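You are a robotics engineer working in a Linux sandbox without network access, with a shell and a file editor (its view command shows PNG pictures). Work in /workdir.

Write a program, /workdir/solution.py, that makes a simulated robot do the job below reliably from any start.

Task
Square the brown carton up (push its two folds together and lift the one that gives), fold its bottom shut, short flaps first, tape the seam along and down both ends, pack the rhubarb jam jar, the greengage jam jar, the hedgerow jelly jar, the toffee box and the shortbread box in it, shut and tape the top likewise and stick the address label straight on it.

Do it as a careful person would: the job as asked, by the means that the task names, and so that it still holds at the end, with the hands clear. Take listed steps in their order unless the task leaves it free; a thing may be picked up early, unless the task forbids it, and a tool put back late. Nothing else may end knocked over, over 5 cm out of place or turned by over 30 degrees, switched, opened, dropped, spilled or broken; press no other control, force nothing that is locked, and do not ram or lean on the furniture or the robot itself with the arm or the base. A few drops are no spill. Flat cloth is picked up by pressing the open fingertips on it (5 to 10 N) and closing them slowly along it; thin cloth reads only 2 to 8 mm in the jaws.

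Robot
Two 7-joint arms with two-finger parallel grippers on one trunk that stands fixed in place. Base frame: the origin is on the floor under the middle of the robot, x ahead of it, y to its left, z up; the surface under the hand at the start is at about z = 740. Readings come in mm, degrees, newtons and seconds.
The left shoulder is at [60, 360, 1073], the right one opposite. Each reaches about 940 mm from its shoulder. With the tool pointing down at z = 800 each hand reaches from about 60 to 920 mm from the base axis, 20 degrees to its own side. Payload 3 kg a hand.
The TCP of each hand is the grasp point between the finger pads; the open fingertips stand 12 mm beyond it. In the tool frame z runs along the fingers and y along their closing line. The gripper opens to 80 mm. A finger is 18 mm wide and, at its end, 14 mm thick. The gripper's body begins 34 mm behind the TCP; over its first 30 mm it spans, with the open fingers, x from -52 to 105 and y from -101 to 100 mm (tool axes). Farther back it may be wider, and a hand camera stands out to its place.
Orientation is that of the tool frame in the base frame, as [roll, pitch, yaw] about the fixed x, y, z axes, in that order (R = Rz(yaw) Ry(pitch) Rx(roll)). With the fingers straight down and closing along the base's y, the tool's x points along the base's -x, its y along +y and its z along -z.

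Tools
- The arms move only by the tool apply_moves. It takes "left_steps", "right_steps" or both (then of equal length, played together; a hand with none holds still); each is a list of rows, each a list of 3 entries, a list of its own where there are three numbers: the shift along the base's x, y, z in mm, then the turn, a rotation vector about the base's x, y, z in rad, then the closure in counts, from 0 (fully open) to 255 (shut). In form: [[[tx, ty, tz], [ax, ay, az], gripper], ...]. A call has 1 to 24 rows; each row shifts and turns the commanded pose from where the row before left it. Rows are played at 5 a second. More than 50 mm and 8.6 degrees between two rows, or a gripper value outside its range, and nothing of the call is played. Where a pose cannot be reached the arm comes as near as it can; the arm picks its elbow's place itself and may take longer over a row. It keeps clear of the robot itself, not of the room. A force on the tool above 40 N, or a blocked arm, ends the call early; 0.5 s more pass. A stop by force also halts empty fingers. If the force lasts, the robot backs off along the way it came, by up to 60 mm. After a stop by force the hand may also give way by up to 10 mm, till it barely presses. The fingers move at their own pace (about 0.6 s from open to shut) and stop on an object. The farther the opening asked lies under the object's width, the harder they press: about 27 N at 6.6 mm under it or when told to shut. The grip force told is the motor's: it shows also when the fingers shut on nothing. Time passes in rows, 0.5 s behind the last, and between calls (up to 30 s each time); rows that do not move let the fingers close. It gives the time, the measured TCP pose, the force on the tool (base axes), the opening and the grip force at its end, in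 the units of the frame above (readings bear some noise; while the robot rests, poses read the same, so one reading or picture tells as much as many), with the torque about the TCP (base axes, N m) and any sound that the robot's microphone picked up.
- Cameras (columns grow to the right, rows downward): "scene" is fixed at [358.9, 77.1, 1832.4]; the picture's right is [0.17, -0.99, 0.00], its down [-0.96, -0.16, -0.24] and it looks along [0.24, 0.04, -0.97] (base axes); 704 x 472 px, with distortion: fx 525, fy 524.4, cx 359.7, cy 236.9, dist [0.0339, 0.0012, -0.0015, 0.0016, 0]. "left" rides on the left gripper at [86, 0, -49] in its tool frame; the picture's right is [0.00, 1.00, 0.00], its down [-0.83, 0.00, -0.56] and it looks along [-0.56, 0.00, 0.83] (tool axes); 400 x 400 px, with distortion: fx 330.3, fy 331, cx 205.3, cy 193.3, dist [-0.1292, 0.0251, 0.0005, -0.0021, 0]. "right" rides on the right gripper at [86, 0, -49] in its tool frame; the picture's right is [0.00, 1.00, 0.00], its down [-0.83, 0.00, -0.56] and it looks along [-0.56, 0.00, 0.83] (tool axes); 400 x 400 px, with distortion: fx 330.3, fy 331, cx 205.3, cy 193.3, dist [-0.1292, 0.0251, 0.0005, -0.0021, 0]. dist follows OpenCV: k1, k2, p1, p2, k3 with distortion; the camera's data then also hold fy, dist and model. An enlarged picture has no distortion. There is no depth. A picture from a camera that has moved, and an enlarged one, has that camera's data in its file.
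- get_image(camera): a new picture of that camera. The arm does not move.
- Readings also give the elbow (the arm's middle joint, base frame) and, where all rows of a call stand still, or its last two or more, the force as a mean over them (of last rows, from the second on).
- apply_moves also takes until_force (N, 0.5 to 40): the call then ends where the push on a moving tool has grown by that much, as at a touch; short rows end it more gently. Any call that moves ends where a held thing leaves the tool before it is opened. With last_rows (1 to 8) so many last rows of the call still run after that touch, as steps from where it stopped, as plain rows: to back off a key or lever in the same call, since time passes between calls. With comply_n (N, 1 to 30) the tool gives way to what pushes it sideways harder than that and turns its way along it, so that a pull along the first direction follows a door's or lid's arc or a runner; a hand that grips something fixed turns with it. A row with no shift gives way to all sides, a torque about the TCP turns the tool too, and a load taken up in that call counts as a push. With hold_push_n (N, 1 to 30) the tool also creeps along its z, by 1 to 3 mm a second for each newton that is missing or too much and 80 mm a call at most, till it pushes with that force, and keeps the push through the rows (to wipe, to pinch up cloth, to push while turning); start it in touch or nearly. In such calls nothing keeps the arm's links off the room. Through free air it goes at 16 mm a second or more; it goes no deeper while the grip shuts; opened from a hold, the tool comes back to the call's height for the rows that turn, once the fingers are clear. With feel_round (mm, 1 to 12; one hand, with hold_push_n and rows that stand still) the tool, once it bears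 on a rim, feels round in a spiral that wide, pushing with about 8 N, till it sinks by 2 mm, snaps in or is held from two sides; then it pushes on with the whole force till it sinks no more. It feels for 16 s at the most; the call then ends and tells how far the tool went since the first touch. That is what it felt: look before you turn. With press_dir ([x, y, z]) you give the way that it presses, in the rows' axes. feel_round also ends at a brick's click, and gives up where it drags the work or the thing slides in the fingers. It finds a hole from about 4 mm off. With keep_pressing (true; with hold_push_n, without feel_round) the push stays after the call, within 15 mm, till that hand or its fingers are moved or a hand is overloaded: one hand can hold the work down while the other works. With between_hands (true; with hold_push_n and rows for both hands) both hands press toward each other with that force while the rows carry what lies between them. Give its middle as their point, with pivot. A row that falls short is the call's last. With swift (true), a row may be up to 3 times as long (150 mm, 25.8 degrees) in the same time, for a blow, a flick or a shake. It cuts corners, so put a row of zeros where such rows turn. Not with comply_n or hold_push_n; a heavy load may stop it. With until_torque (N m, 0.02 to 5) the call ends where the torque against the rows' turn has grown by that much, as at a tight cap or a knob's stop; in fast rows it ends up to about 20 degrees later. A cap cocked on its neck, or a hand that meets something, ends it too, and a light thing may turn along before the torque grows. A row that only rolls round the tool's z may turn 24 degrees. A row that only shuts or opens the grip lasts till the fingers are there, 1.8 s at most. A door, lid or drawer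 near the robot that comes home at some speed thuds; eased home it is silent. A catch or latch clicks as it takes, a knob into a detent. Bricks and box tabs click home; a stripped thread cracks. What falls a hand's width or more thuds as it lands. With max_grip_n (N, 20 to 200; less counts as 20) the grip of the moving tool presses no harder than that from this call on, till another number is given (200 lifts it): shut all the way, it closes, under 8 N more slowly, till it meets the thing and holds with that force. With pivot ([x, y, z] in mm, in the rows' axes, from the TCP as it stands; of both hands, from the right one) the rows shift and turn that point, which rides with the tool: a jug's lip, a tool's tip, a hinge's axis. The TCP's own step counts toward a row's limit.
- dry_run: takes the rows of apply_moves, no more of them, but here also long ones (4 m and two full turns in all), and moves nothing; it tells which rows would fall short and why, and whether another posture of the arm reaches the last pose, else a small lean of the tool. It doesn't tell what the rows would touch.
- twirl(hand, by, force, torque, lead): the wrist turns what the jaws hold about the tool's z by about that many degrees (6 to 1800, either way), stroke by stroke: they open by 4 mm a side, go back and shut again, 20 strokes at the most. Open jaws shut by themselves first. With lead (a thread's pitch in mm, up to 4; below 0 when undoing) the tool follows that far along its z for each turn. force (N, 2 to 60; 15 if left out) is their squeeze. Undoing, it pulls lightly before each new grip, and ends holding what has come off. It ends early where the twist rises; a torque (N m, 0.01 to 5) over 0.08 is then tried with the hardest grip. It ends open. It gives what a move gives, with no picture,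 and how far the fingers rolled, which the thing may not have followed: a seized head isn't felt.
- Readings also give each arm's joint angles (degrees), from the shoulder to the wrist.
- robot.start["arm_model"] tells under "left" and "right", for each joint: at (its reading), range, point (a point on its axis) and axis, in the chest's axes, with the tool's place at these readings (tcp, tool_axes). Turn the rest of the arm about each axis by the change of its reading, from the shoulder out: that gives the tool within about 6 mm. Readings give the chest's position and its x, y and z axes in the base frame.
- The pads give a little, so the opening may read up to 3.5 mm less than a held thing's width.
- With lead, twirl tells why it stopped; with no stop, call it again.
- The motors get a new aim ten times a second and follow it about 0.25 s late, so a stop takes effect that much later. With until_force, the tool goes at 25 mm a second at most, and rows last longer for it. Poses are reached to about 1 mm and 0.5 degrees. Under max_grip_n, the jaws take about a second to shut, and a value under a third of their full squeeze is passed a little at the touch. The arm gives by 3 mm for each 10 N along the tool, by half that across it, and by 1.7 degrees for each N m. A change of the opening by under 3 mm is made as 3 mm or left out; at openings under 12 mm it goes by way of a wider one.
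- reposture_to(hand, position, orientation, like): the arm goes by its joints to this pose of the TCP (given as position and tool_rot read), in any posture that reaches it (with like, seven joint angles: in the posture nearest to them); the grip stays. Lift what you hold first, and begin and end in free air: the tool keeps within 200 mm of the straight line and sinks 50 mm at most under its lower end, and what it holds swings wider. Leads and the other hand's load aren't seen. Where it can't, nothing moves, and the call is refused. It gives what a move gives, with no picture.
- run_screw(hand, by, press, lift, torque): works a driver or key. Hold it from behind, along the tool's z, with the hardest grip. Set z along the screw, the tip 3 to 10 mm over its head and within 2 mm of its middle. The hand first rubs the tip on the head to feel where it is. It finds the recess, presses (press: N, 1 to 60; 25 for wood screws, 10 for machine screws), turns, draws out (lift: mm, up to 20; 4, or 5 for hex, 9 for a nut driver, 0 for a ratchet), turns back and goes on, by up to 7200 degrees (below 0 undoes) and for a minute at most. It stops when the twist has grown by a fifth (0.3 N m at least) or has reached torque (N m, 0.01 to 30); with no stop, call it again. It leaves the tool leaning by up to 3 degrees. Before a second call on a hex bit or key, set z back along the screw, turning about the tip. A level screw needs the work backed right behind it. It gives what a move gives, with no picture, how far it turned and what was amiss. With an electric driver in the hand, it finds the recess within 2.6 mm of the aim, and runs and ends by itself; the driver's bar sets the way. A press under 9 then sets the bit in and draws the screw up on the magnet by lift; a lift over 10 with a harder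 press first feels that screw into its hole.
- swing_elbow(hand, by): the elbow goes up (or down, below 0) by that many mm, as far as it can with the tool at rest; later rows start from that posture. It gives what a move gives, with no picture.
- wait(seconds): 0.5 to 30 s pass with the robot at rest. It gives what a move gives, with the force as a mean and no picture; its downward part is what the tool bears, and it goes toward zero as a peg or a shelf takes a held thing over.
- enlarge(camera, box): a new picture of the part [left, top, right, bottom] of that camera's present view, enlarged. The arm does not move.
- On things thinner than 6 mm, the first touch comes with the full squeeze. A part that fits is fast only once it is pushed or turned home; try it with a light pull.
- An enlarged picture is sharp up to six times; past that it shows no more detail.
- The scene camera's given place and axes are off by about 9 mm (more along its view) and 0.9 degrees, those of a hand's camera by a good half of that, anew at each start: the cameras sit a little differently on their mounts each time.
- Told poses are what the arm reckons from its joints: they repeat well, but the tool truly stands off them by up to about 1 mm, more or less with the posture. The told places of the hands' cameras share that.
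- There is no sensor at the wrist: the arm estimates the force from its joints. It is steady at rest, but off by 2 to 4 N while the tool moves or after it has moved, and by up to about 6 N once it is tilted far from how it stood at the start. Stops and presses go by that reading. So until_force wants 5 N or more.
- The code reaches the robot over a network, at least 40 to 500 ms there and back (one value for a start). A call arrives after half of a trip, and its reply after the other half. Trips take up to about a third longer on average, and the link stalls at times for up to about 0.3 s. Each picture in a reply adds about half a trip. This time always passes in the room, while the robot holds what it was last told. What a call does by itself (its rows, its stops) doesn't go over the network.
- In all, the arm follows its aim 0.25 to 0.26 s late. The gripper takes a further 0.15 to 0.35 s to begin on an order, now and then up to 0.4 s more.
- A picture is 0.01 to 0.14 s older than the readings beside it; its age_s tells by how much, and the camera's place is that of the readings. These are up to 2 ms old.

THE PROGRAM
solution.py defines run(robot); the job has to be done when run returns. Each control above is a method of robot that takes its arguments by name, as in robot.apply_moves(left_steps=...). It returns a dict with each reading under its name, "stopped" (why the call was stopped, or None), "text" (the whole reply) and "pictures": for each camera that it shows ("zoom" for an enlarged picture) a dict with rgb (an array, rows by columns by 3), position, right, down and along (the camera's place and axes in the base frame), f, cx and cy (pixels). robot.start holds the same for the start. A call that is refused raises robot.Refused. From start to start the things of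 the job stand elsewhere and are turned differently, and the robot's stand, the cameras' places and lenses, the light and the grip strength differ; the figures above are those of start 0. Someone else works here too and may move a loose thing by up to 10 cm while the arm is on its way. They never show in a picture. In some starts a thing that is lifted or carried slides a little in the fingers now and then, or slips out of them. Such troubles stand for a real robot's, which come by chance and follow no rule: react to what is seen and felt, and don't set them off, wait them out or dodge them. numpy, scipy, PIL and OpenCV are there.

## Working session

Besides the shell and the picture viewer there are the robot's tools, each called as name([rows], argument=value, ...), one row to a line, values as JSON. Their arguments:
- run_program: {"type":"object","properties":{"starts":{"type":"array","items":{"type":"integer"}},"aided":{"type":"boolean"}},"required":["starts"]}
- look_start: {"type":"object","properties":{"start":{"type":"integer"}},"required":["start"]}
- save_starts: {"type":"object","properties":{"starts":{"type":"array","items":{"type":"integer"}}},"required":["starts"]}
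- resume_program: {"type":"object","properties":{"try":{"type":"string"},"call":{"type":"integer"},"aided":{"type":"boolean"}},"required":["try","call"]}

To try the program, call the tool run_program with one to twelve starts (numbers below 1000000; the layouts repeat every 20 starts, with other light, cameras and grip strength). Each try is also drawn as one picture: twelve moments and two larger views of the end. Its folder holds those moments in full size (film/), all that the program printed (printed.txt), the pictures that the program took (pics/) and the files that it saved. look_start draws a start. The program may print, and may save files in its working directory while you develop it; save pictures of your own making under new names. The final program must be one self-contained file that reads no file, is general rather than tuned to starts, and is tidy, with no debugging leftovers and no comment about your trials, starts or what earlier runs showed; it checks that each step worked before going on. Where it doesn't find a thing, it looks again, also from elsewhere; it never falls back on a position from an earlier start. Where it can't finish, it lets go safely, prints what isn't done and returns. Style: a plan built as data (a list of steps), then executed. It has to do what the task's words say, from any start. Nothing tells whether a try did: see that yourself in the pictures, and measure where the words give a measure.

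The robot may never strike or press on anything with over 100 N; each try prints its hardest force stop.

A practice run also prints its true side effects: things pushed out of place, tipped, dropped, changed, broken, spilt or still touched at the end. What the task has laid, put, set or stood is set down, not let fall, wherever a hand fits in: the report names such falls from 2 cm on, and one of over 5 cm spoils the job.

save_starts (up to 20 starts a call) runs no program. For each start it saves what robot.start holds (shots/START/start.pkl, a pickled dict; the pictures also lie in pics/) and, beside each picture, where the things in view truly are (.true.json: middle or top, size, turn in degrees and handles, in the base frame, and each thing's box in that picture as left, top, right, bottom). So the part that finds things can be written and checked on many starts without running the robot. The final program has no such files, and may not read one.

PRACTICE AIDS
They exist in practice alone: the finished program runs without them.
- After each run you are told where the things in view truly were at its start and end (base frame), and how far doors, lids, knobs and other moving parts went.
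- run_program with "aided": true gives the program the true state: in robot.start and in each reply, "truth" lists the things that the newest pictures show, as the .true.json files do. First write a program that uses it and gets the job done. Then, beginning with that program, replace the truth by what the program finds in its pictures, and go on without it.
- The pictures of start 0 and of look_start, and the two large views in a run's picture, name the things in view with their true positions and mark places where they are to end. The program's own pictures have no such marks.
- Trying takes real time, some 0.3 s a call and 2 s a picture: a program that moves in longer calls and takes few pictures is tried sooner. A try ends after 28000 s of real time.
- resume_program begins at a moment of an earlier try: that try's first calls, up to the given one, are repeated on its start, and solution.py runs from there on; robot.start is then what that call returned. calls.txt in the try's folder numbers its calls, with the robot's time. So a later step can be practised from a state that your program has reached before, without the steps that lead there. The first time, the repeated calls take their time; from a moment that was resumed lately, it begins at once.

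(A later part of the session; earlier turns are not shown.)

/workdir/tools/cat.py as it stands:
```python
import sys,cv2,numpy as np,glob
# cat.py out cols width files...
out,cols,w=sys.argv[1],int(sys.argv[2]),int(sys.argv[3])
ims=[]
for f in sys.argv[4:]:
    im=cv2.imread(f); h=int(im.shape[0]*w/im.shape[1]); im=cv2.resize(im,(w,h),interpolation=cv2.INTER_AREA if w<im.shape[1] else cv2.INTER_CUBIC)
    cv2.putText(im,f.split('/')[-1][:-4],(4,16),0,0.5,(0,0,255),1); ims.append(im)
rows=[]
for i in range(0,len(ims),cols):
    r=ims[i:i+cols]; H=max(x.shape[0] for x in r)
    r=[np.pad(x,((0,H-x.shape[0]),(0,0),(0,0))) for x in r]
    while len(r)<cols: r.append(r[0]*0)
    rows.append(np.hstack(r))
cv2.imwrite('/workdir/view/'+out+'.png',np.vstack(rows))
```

View /workdir/view/out.png

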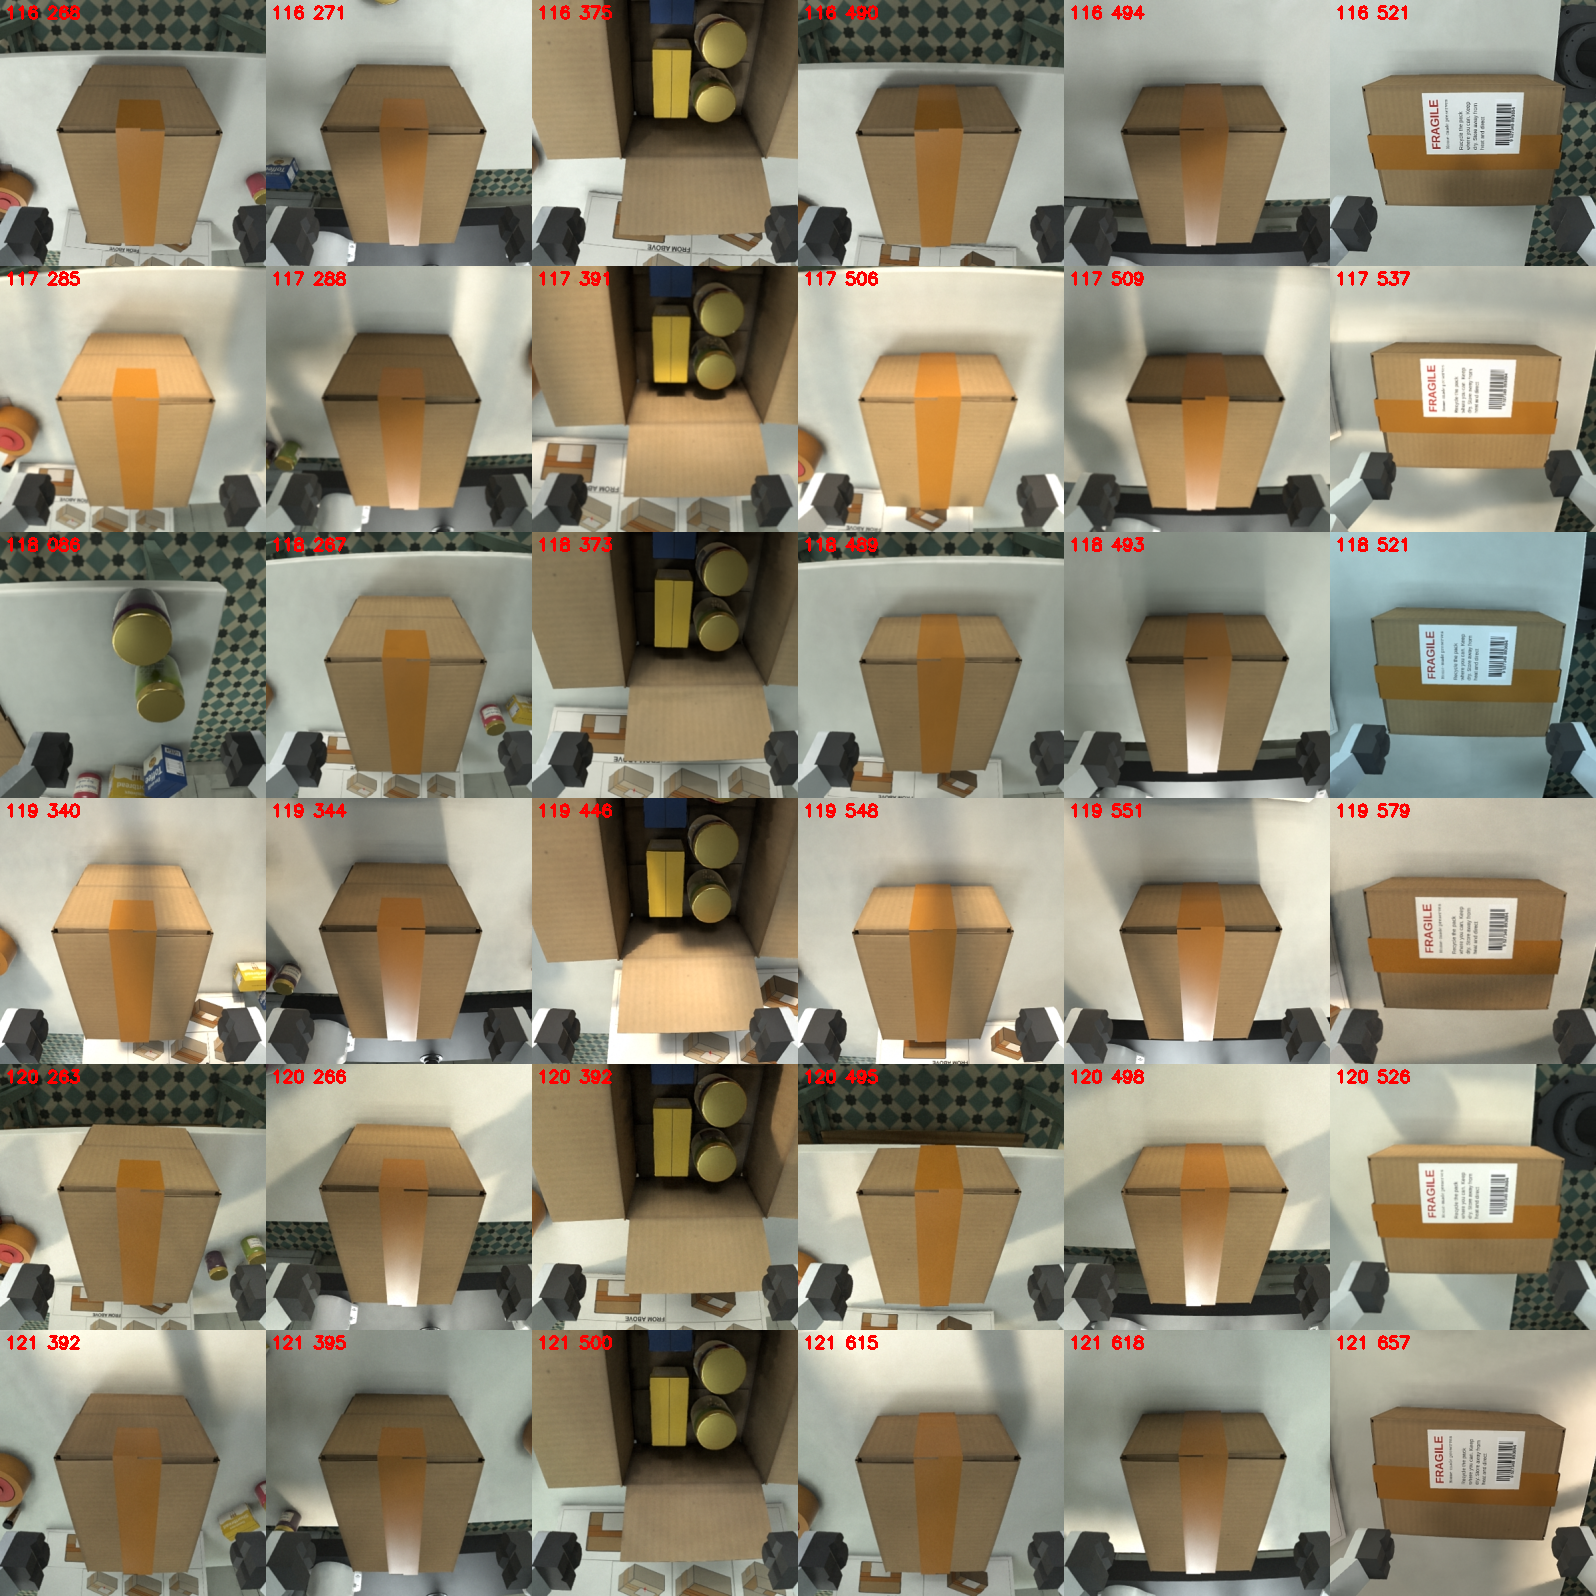

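View /workdir/view/out2.png

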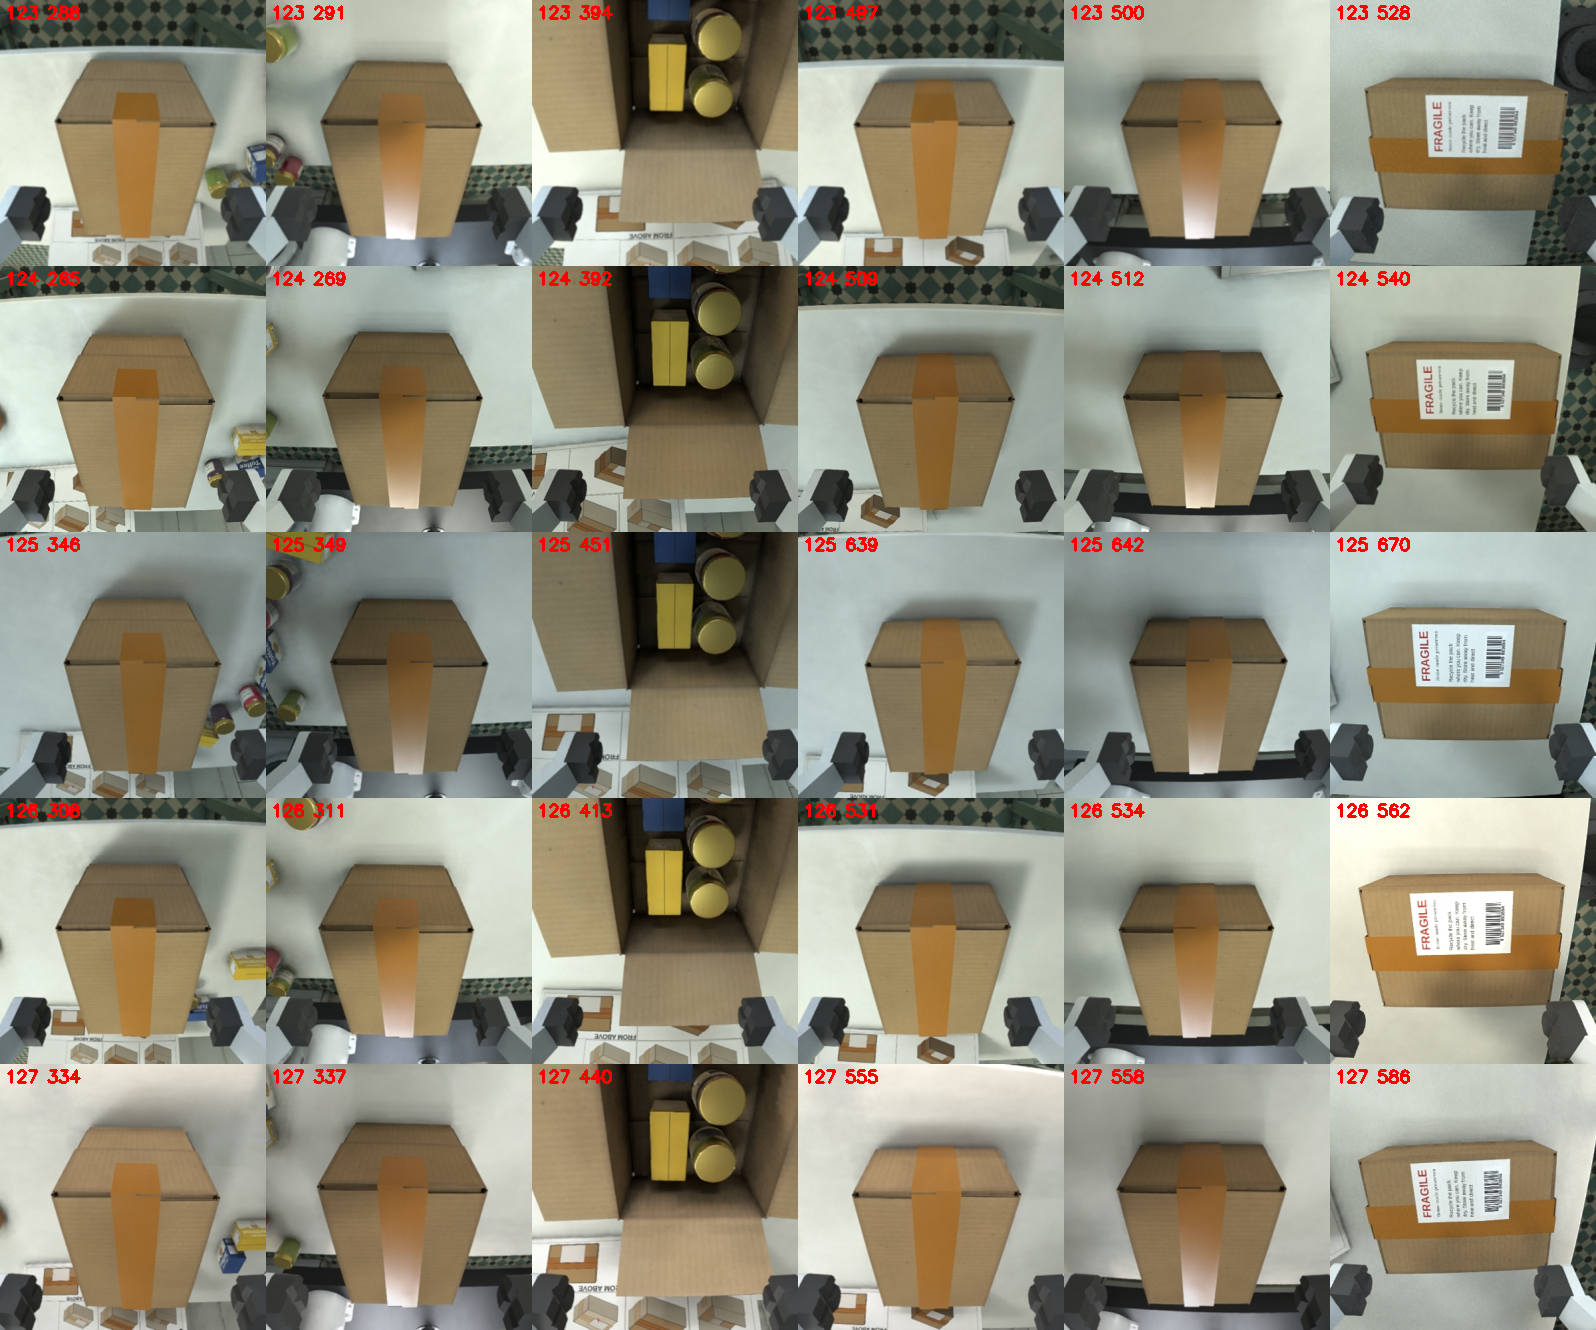

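```bash
cd /workdir && sed -n 1,125p src/60_carton.py; ls runs/099_start121/pics | grep png | head -90 | tr '\n' ' '; echo; ls runs/099_start122/pics | grep png | tail -62 | tr '\n' ' '; sed -n 95,230p runs/099_start121/calls.txt | awk '{printf "%s:%s:%s ", $1,$2,substr($4,1,3)}'
```

```text
# ------------------------------------------------------------------ shaping and turning the carton

CREASE_TIME = 30                            # how long a fold is held so that it takes a set
FOLD_FORCE = 32                             # how hard the flat carton's folds are pushed together
ARM_STIFFNESS = 2.4                         # sideways, in N per mm


def slide_carton(job, attempt):
    """Drag the flat carton under the fingertips of both hands to where both folds can be reached."""
    arms = job.arms

    def pad(side, press):
        return Pose(np.array([0, 125 * side, 23.2 - 1.2 * side - press]), down(-90 * side), OPEN)

    for _ in range(4):
        locate_carton(job, flat_carton())
        job.carton[2] = wrap(job.carton[2], 180)
        if near(job.carton, job.squaring_spot, 10, 3):
            return
        arms.travel(200, job.carton, **{hand: pad(SIDE[hand], -25) for hand in HANDS})
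        arms.both(job.carton, pad, [4.5], step=7, rest=2)
        off_the_gun = job.carton + [0, np.clip(job.squaring_spot[1] - job.carton[1], 0, 25), 0]
        places = [off_the_gun + (job.squaring_spot - off_the_gun) * k for k in span(0, 1, 0.25)]
        arms.move((0, 0, 0), *([at(place, pad(SIDE[hand], 4.5)) for place in places] for hand in HANDS),
                  step=10, sweep=2)
        job.carton = job.squaring_spot.copy()
    raise Trouble("the flat carton does not slide to its spot")


def fence(y, z, lean=0):
    """The left fingertips, spread along the fold, with their inner edge at y, z."""
    R = frame([0, -sin(lean), -cos(lean)], x=Y)
    return Pose([0, y, z] - R @ [-9, 0, 12], R, 55)


def hook(y, z, lean=11):
    """The right hand's outer fingertip at y, z; the inner one rides on top of the carton."""
    R = turn(X, lean) @ down()
    return Pose([0, y, z] - R @ [0, -40, 12], R, OPEN)


def on_folds(side, angle, squeeze):
    """The left hand at the lower left fold, or the right one at the upper right fold, as the walls rise."""
    squeeze -= CARD * sin(angle)
    lean = np.interp(angle, [25, 80], [0, 35])
    if side > 0:
        return fence(115 - squeeze, 1 + 18 * sin(lean), lean)
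    return hook(-115 - 160 * cos(angle) + squeeze, 160 * sin(angle) - 1.9)


def break_open(job, wall):
    """Push the flat carton's two folds together and lift the right one as it gives; returns the walls' angle."""
    arms, angles = job.arms, (2, 3, 4, 6, 8, 10, 13, 16, 20, 25, 30, 36)

    def pinch():
        return (arms.force("left")[1] - arms.force("right")[1]) / 2

    def lifting(side, angle):
        return on_folds(side, angle, depth * np.interp(angle, [10, 16, 30], [1, 0.55, 0.22]))

    arms.travel(200, wall, left=fence(127, 100), right=hook(-287, 100))
    arms.move(wall, [fence(123, 30), fence(123, 3.5)], [hook(-284, 30), hook(-284, 6.2)], step=10, until_force=15)
    arms.move(wall, [fence(123, 1), fence(106, 1)], [hook(-284, 3.7), hook(-266, 3.7)], step=5, rest=3)
    require(pinch() > 10, "the fingers have missed the folds")
    depth = 9 + (FOLD_FORCE - pinch()) / ARM_STIFFNESS
    for _ in range(6):
        arms.both(wall, lifting, (2, 2, *angles), step=10, rest=3)
        if pinch() < 13:
            return angles[-1]
        arms.both(wall, lifting, angles[::-1], step=10)
    raise Trouble("neither fold gives")


def raise_walls(job, wall, angle):
    """With both hands at the folds, bring the short walls up to square and leave the right hand pressing on top."""
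    arms = job.arms
    arms.both(wall, lambda side, angle: on_folds(side, angle, 3), np.linspace(angle, 86, 8), step=10)
    clear = moved(on_folds(1, 86, 3), 10 * Z)
    arms.drive("left", [clear], wall, step=5)
    job.carton = np.array([wall[0], job.squaring_spot[1], wall[2]])
    arms.move(job.carton, [clear], [on_folds(-1, 86, 3)], step=8)
    arms.drive("right", [hook(-OUTER_L - 160 * cos(89), 146)], job.carton, step=4)
    arms.drive("left", [fence(135, 30, 35), fence(175, 140, 35), fence(260, 260)], job.carton)


def overbend(job):
    """Drag the upper wall well past square, let the folds set there and bring it back."""
    def on_top(angle, gap):
        return hook(5 - OUTER_L - 160 * cos(angle), 7 + 160 * sin(angle) + gap, 0)

    arms = job.arms
    arms.drive("right", [on_top(angle, np.interp(angle, [100, 125], [-5, -2])) for angle in span(93, 129, 6)],
               job.carton, step=8, sweep=2)
    arms.wait(CREASE_TIME)
    arms.drive("right", [on_top(angle, -1) for angle in span(129, 80, 7)] + [on_top(80, 15)], job.carton, step=8)


def wall_angle(job):
    """Find the lying carton and tell how far its short walls stand up."""
    return locate_carton(job, *map(lying_tube, (82, 58, 34, 5)))[0]


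def square_up(job, attempt):
    """Open the flat or half collapsed carton and set its folds square."""
    arms, angle = job.arms, 0
    if attempt:
        arms.move(**{hand: [moved(arms.aim[hand], 25 * SIDE[hand] * Y)] for hand in HANDS}, step=6)
        angle = wall_angle(job)
    if angle < 18:
        if attempt:
            job.carton = beside(job.carton, -80)
            slide_carton(job, 0)
        wall = beside(job.carton, 80)
        angle = break_open(job, wall)
    else:
        wall = job.carton
        arms.travel(260, wall, **{hand: moved(on_folds(SIDE[hand], angle, -15), 60 * Z) for hand in HANDS})
        arms.both(wall, lambda side, squeeze: on_folds(side, angle, squeeze), [-15], step=8)
    raise_walls(job, wall, angle)
    overbend(job)
    angle = wall_angle(job)
    require(angle > 76, "the carton does not stay square")
    job.carton = beside(job.carton, -0.7 * HALF_W * cos(angle))


000_left.png 000_right.png 000_scene.png 002_left.png 003_right.png 006_left.png 007_right.png 012_left.png 014_left.png 017_left.png 021_right.png 023_right.png 026_right.png 031_left.png 034_left.png 036_left.png 039_left.png 041_left.png 044_left.png 055_left.png 057_left.png 069_left.png 071_left.png 082_left.png 085_left.png 096_left.png 100_left.png 104_right.png 107_left.png 110_right.png 114_left.png 117_right.png 122_left.png 125_right.png 129_left.png 132_right.png 140_left.png 144_right.png 152_left.png 155_right.png 159_left.png 163_right.png 171_left.png 174_right.png 178_left.png 182_right.png 190_left.png 193_right.png 197_left.png 200_right.png 208_left.png 211_right.png 216_left.png 219_right.png 227_left.png 230_right.png 234_left.png 237_right.png 256_left.png 259_right.png 274_left.png 277_right.png 287_left.png 290_right.png 301_left.png 304_right.png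 317_right.png 320_right.png 322_right.png 336_right.png 382_right.png 386_left.png 389_right.png 392_left.png 395_left.png 411_left.png 414_right.png 428_left.png 431_right.png 434_left.png 445_left.png 447_left.png 449_left.png 451_left.png 461_left.png 463_left.png 474_left.png 476_left.png 487_left.png 490_left.png 
092_left.png 098_left.png 101_left.png 102_left.png 103_left.png 104_left.png 106_left.png 107_left.png 110_left.png 112_left.png 123_left.png 127_left.png 130_right.png 138_left.png 142_right.png 161_left.png 165_right.png 179_left.png 183_right.png 193_left.png 196_right.png 207_left.png 210_right.png 224_right.png 227_right.png 230_right.png 244_right.png 258_right.png 261_right.png 263_right.png 265_right.png 268_right.png 290_right.png 293_right.png 295_right.png 297_right.png 299_right.png 315_right.png 318_right.png 320_right.png 322_right.png 332_right.png 334_right.png 336_right.png 358_right.png 361_right.png 364_right.png 366_right.png 372_right.png 374_right.png 390_right.png 393_right.png 395_right.png 397_right.png 402_right.png 406_right.png 408_right.png 410_right.png 415_right.png 418_right.png 420_right.png 422_right.png 95:145.7:app 96:145.8:get 97:147.4:app 98:148.8:rep 99:149.6:app 100:149.6:get 101:151.5:rep 102:152.3:app 103:152.3:get 104:156.1:rep 105:156.9:app 106:156.9:get 107:158.9:rep 108:159.7:app 109:159.7:get 110:163.2:app 111:165.2:app 112:169.6:app 113:170.7:app 114:172.8:rep 115:173.6:app 116:173.6:get 117:175.8:rep 118:176.5:app 119:176.6:get 120:180.3:app 121:182.9:app 122:184.5:app 123:186.3:app 124:187.8:rep 125:189.0:app 126:189.1:get 127:191.3:rep 128:192.1:app 129:192.2:get 130:194.0:app 131:195.0:rep 132:195.8:app 133:195.8:get 134:196.9:rep 135:197.7:app 136:197.8:get 137:201.5:app 138:204.2:app 139:205.7:app 140:207.5:app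 141:209.0:rep 142:210.0:app 143:210.1:get 144:212.3:rep 145:213.1:app 146:213.2:get 147:214.9:app 148:216.0:rep 149:216.7:app 150:216.8:get 151:217.9:rep 152:218.7:app 153:218.7:get 154:222.6:app 155:225.2:app 156:226.8:app 157:228.6:app 158:230.1:rep 159:231.3:app 160:231.3:get 161:233.6:rep 162:234.4:app 163:234.4:get 164:236.2:app 165:237.2:rep 166:237.9:app 167:238.0:get 168:239.1:rep 169:239.9:app 170:239.9:get 171:243.9:app 172:246.5:app 173:248.0:app 174:249.8:app 175:251.3:rep 176:252.5:app 177:252.6:get 178:254.8:rep 179:255.6:app 180:255.7:get 181:257.5:app 182:258.5:rep 183:259.3:app 184:259.4:get 185:260.5:rep 186:261.2:app 187:261.3:get 188:265.0:app 189:267.7:app 190:269.2:app 191:271.0:app 192:272.6:rep 193:273.7:app 194:273.8:get 195:276.1:rep 196:276.8:app 197:276.9:get 198:278.7:app 199:279.7:rep 200:280.5:app 201:280.5:get 202:281.6:rep 203:282.4:app 204:282.4:get 205:286.1:app 206:290.6:app 207:292.7:app 208:297.5:app 209:301.0:app 210:302.0:app 211:304.6:app 212:305.9:app 213:308.6:app 214:313.9:app 215:344.5:wai 216:349.9:app 217:351.0:app 218:353.8:rep 219:354.9:app 220:355.0:get 221:357.8:rep 222:358.6:app 223:358.6:get 224:361.5:app 225:365.1:app 226:368.2:app 227:369.8:app 228:374.2:app 229:375.7:app 230:377.3:app 
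```

View /workdir/runs/099_start122/film.png

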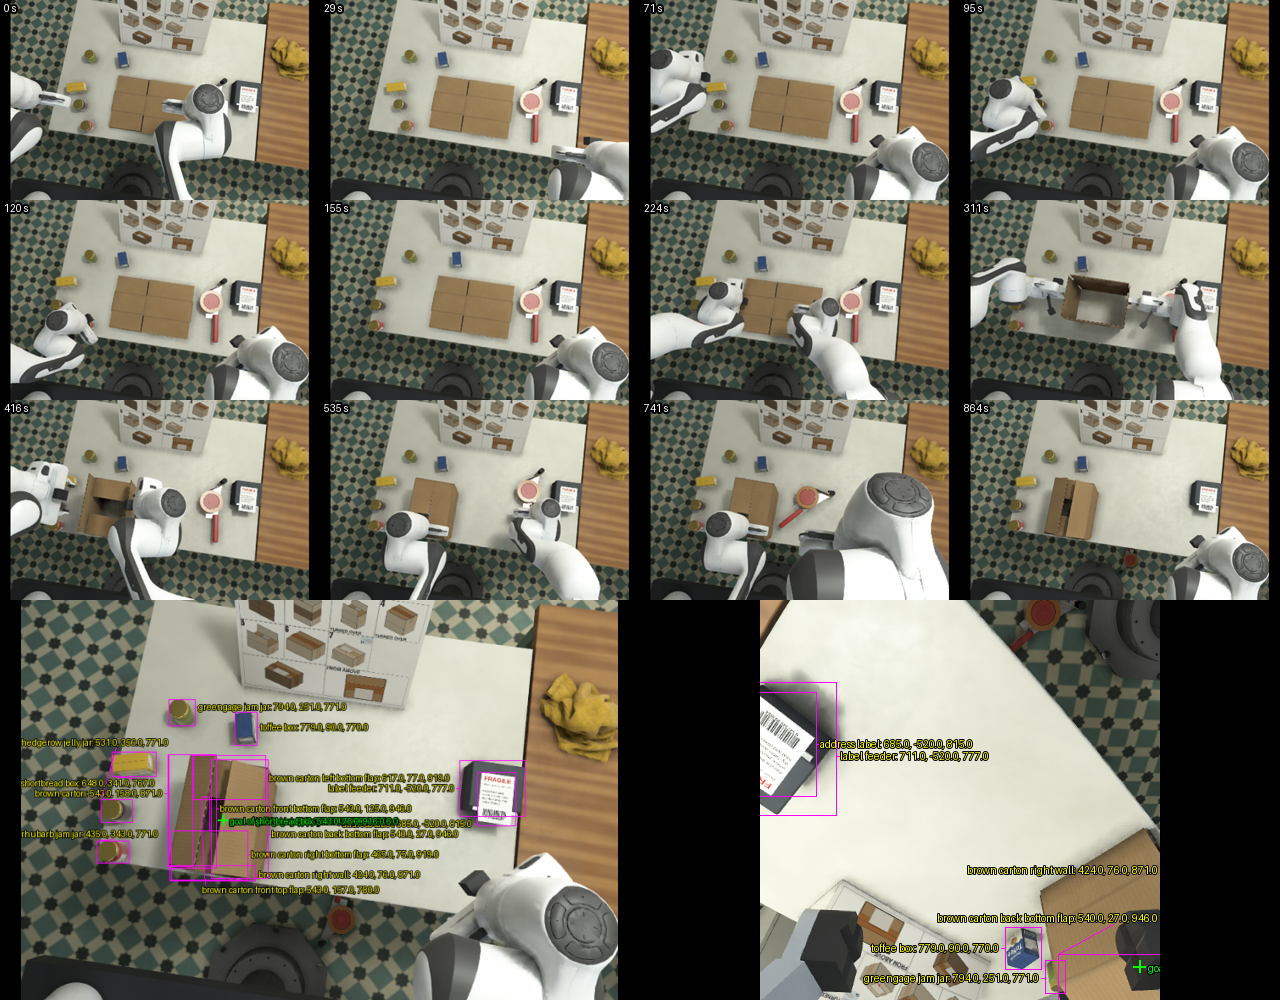

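```bash
cd /workdir && rm -f view/out.png view/out2.png; P=runs/099_start122/pics; python3 tools/cat.py out 6 260 $(for n in 244 263 265 268 295 297 299 320 322 332 334 336 364 366 372 374 395 397; do echo $P/${n}_right.png; done); P=runs/099_start121/pics; python3 tools/cat.py out2 6 260 $P/100_left.png $P/104_right.png $P/107_left.png $P/110_right.png $P/114_left.png $P/117_right.png $P/122_left.png $P/125_right.png $P/129_left.png $P/132_right.png $P/140_left.png $P/144_right.png $P/152_left.png $P/155_right.png $P/216_left.png $P/219_right.png $P/234_left.png $P/237_right.png; sed -n 305,376p runs/099_start122/calls.txt | awk '{printf "%s:%s:%s ", $1,$2,substr($4,1,3)}'
```

```text
305:720.0:app 306:722.4:rep 307:724.1:app 308:725.2:app 309:727.1:app 310:728.1:app 311:730.1:rep 312:731.1:app 313:731.4:get 314:734.5:rep 315:735.5:app 316:735.8:get 317:741.2:app 318:741.5:get 319:743.8:app 320:744.0:get 321:750.0:app 322:753.3:app 323:756.6:app 324:759.0:app 325:762.6:app 326:763.0:get 327:765.2:app 328:765.5:get 329:771.2:app 330:774.4:app 331:776.3:app 332:781.7:app 333:787.1:app 334:789.8:app 335:791.0:app 336:792.7:rep 337:794.5:app 338:795.5:app 339:797.4:app 340:798.5:app 341:800.5:rep 342:801.5:app 343:801.8:get 344:804.3:rep 345:805.3:app 346:805.7:get 347:810.8:app 348:811.2:get 349:813.4:app 350:813.8:get 351:817.3:app 352:818.4:app 353:820.7:rep 354:821.8:app 355:822.1:get 356:824.4:rep 357:825.5:app 358:825.8:get 359:831.0:app 360:831.4:get 361:833.5:app 362:833.9:get 363:837.4:app 364:838.5:app 365:841.7:rep 366:842.8:app 367:843.1:get 368:845.4:rep 369:846.5:app 370:846.9:get 371:852.2:app 372:852.5:get 373:854.7:app 374:855.0:get 375:861.3:app 376:864.1:app 
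```

View /workdir/view/out.png

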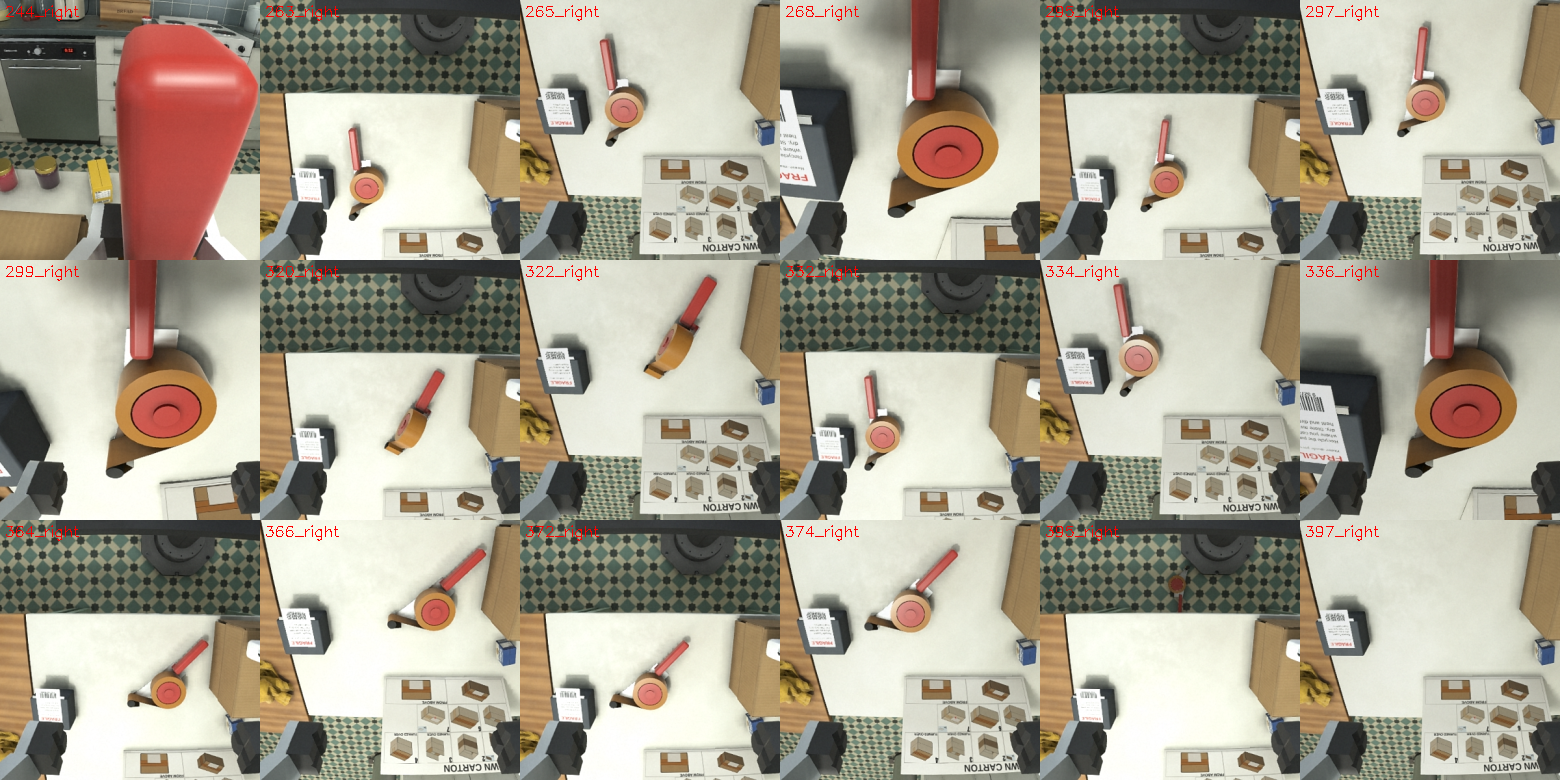

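View /workdir/view/out2.png

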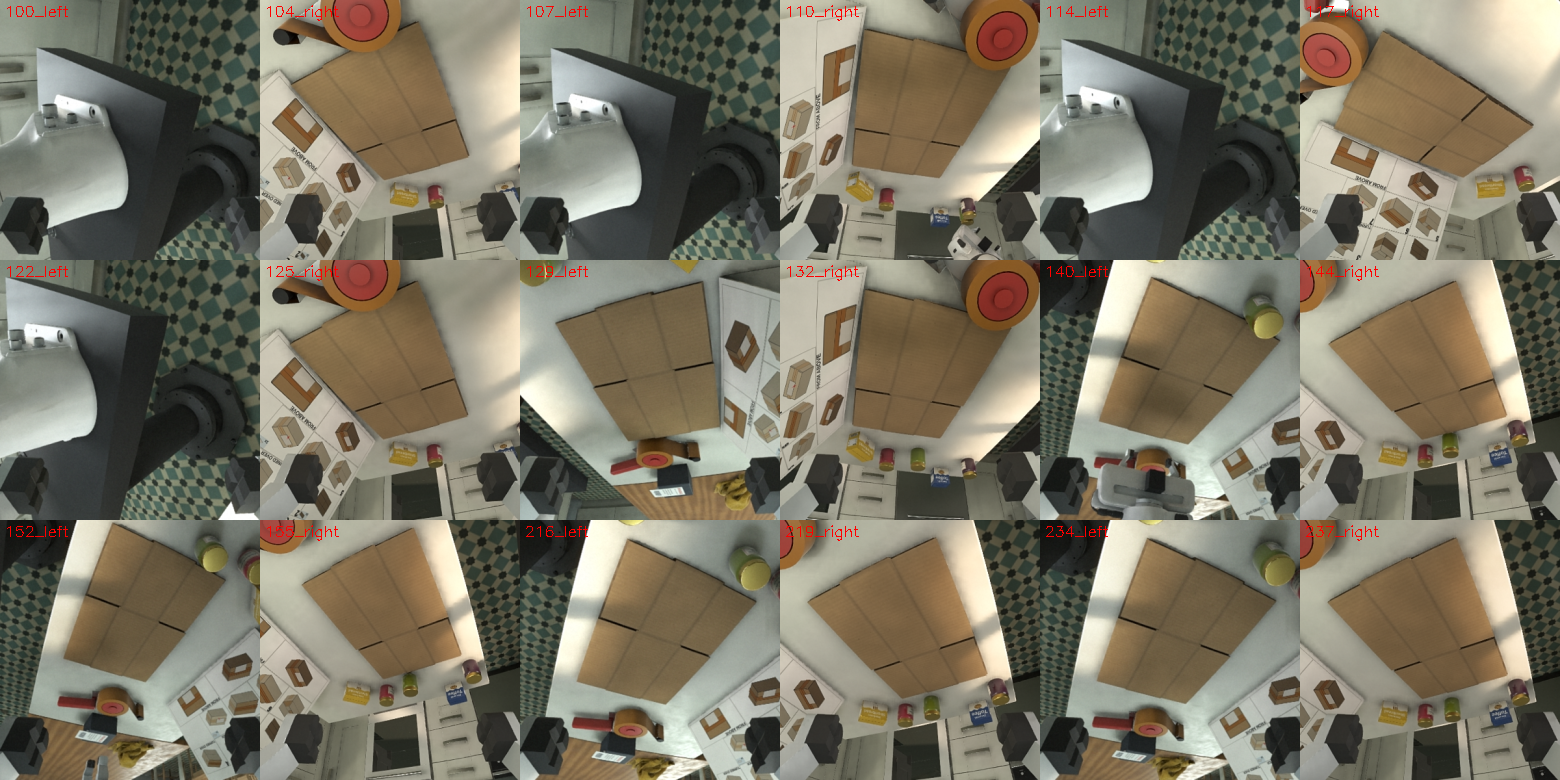

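```bash
cd /workdir && rm -f view/out.png; P=runs/099_start121/pics; ls runs/099_start121/film; python3 tools/cat.py out 4 400 $(ls runs/099_start121/film/*.png | head -8) $P/082_left.png $P/085_left.png $P/096_left.png $P/110_right.png; sed -n 66,116p runs/099_start121/calls.txt | awk '{printf "%s:%s:%s ", $1,$2,substr($4,1,3)}'; echo; for n in 069 071 082 085 096 100 107 114 122 129; do echo $n $(cut -c1-140 $P/${n}_left.json); done; sed -n '/^def vantages/,/^def expect_flaps/p' src/50_find.py
```

```text
00_0s.png
01_46s.png
02_81s.png
03_118s.png
04_165s.png
05_231s.png
06_385s.png
07_590s.png
08_797s.png
09_953s.png
10_1114s.png
11_1286s.png
66:107.9:get 67:111.6:app 68:111.6:get 69:113.4:app 70:115.8:app 71:117.6:app 72:121.2:app 73:122.6:app 74:123.7:app 75:126.4:app 76:127.8:app 77:127.8:get 78:128.7:app 79:131.1:rep 80:132.1:app 81:132.1:get 82:133.6:rep 83:134.4:app 84:134.4:get 85:135.9:rep 86:136.7:app 87:136.7:get 88:138.7:rep 89:139.4:app 90:139.5:get 91:141.3:rep 92:142.0:app 93:142.1:get 94:144.9:rep 95:145.7:app 96:145.8:get 97:147.4:app 98:148.8:rep 99:149.6:app 100:149.6:get 101:151.5:rep 102:152.3:app 103:152.3:get 104:156.1:rep 105:156.9:app 106:156.9:get 107:158.9:rep 108:159.7:app 109:159.7:get 110:163.2:app 111:165.2:app 112:169.6:app 113:170.7:app 114:172.8:rep 115:173.6:app 116:173.6:get 
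069 {"position": [585.0, 459.8, 948.8], "right": [0.7052, 0.709, 0.0042], "down": [0.5835, -0.5837, 0.5646], "along": [0.4028, -0.3957, -0.8254]
071 {"position": [336.6, 283.9, 947.3], "right": [0.3035, 0.9529, 0.0052], "down": [0.7842, -0.2529, 0.5665], "along": [0.5411, -0.1679, -0.824]
082 {"position": [330.5, 496.2, 947.6], "right": [0.0015, 1.0, 0.0029], "down": [0.8242, -0.0029, 0.5663], "along": [0.5663, 0.0016, -0.8242], "
085 {"position": [352.5, 95.4, 950.0], "right": [0.7062, 0.708, -0.0002], "down": [0.5859, -0.5841, 0.5617], "along": [0.3975, -0.3968, -0.8274]
096 {"position": [296.7, 460.2, 950.3], "right": [0.7056, 0.7086, 0.0057], "down": [0.5835, -0.5855, 0.5629], "along": [0.4022, -0.3938, -0.8265
100 {"position": [286.5, 556.2, 900.7], "right": [0.6518, 0.1331, -0.7466], "down": [0.3972, -0.8985, 0.1866], "along": [-0.6461, -0.4182, -0.63
107 {"position": [296.0, 553.1, 899.7], "right": [0.6652, 0.1249, -0.7362], "down": [0.3845, -0.9024, 0.1943], "along": [-0.6401, -0.4123, -0.64
114 {"position": [293.2, 549.5, 899.3], "right": [0.6846, 0.1568, -0.7118], "down": [0.4069, -0.8924, 0.1947], "along": [-0.6048, -0.4231, -0.67
122 {"position": [308.5, 531.0, 895.0], "right": [0.7083, 0.1657, -0.6861], "down": [0.4292, -0.8728, 0.2323], "along": [-0.5603, -0.4591, -0.68
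129 {"position": [726.6, 402.3, 1091.1], "right": [0.9652, -0.2616, -0.0007], "down": [-0.1872, -0.6927, 0.6966], "along": [-0.1827, -0.6721, -0
def vantages(hand, target, slope, distance):
    """Reachable camera poses from three sides of the target, the handiest first."""
    poses = [camera_pose(target, SIDE[hand] * azimuth, slope, distance) for azimuth in (-30, -120, 45, -75, -170, 5)]
    return [pose for pose in poses if reachable(hand, pose)][:3]


def pinpoint(job, hand, name, shape, last, free=lambda spots: spots):
    """Find a loose thing near its last place: first from where the hand is, then from higher up."""
    views = []
    for pose in [None] + vantages(hand, world(last, 40 * Z), 25, 430):
        if pose:
            job.arms.travel(280, **{hand: pose})
        views.append(job.arms.look(hand))
        alike = np.add(last[2], [yaw for yaw in shape.yaws if abs(yaw) < 15])
        for spots, yaws in ((around(last, 24, 3), alike), (around(last, 220 if pose else 120, 6), shape.yaws)):
            guess, score = search(views[-1:], shape, free(spots), yaws)
            if score > 0.45:
                place, quality = fit(views[-1:], shape, guess, [10, 10, 8 if len(shape.yaws) > 1 else 0.01])
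                if quality[0] > 0.45:
                    return place, views[-1]
    raise Trouble(f"the {name} is not to be found")


def locate_carton(job, *shapes, hands=HANDS, proper=lambda: True, complaint="the carton is not as it should be"):
    """Find the carton in one of these shapes near its last place, from more sides till it looks proper.

    Returns the extra parameters of the shape that matches best.
    """
    arms, job.views = job.arms, []
    target = world(job.carton, Z * np.vstack(shapes[0].solids(*shapes[0].extras))[:, 2].max() / 2)

    def fits(shape):
        found = search(job.views, shape, around(job.carton, 112, 8), job.carton[2] + shape.yaws)[0]
        spread = [15, 15, 6] + [12] * len(shape.extras)
        return [fit(job.views, shape, [*guess, *shape.extras], spread, (16, 10, 5, 2.5))
                for guess in (job.carton, found)]

    arms.move(**{hand: [raised(arms.aim[hand], 2 * target[2] + 110)] for hand in hands})
    for azimuth in (65, 105, 35):
        for hand in hands:
            arms.reposture(hand, camera_pose(target, -SIDE[hand] * azimuth, 44, 480))
            arms.grip(hand, OPEN)
            job.views.append(arms.look(hand))
        if len(job.views) > 1:
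            values, quality = max(itertools.chain(*map(fits, shapes)), key=lambda result: result[1].mean())
            if quality.mean() > 0.25 + 0.12 * len(hands):
                job.carton = values[:3]
                if proper():
                    return values[3:]
    raise Trouble(complaint)
```

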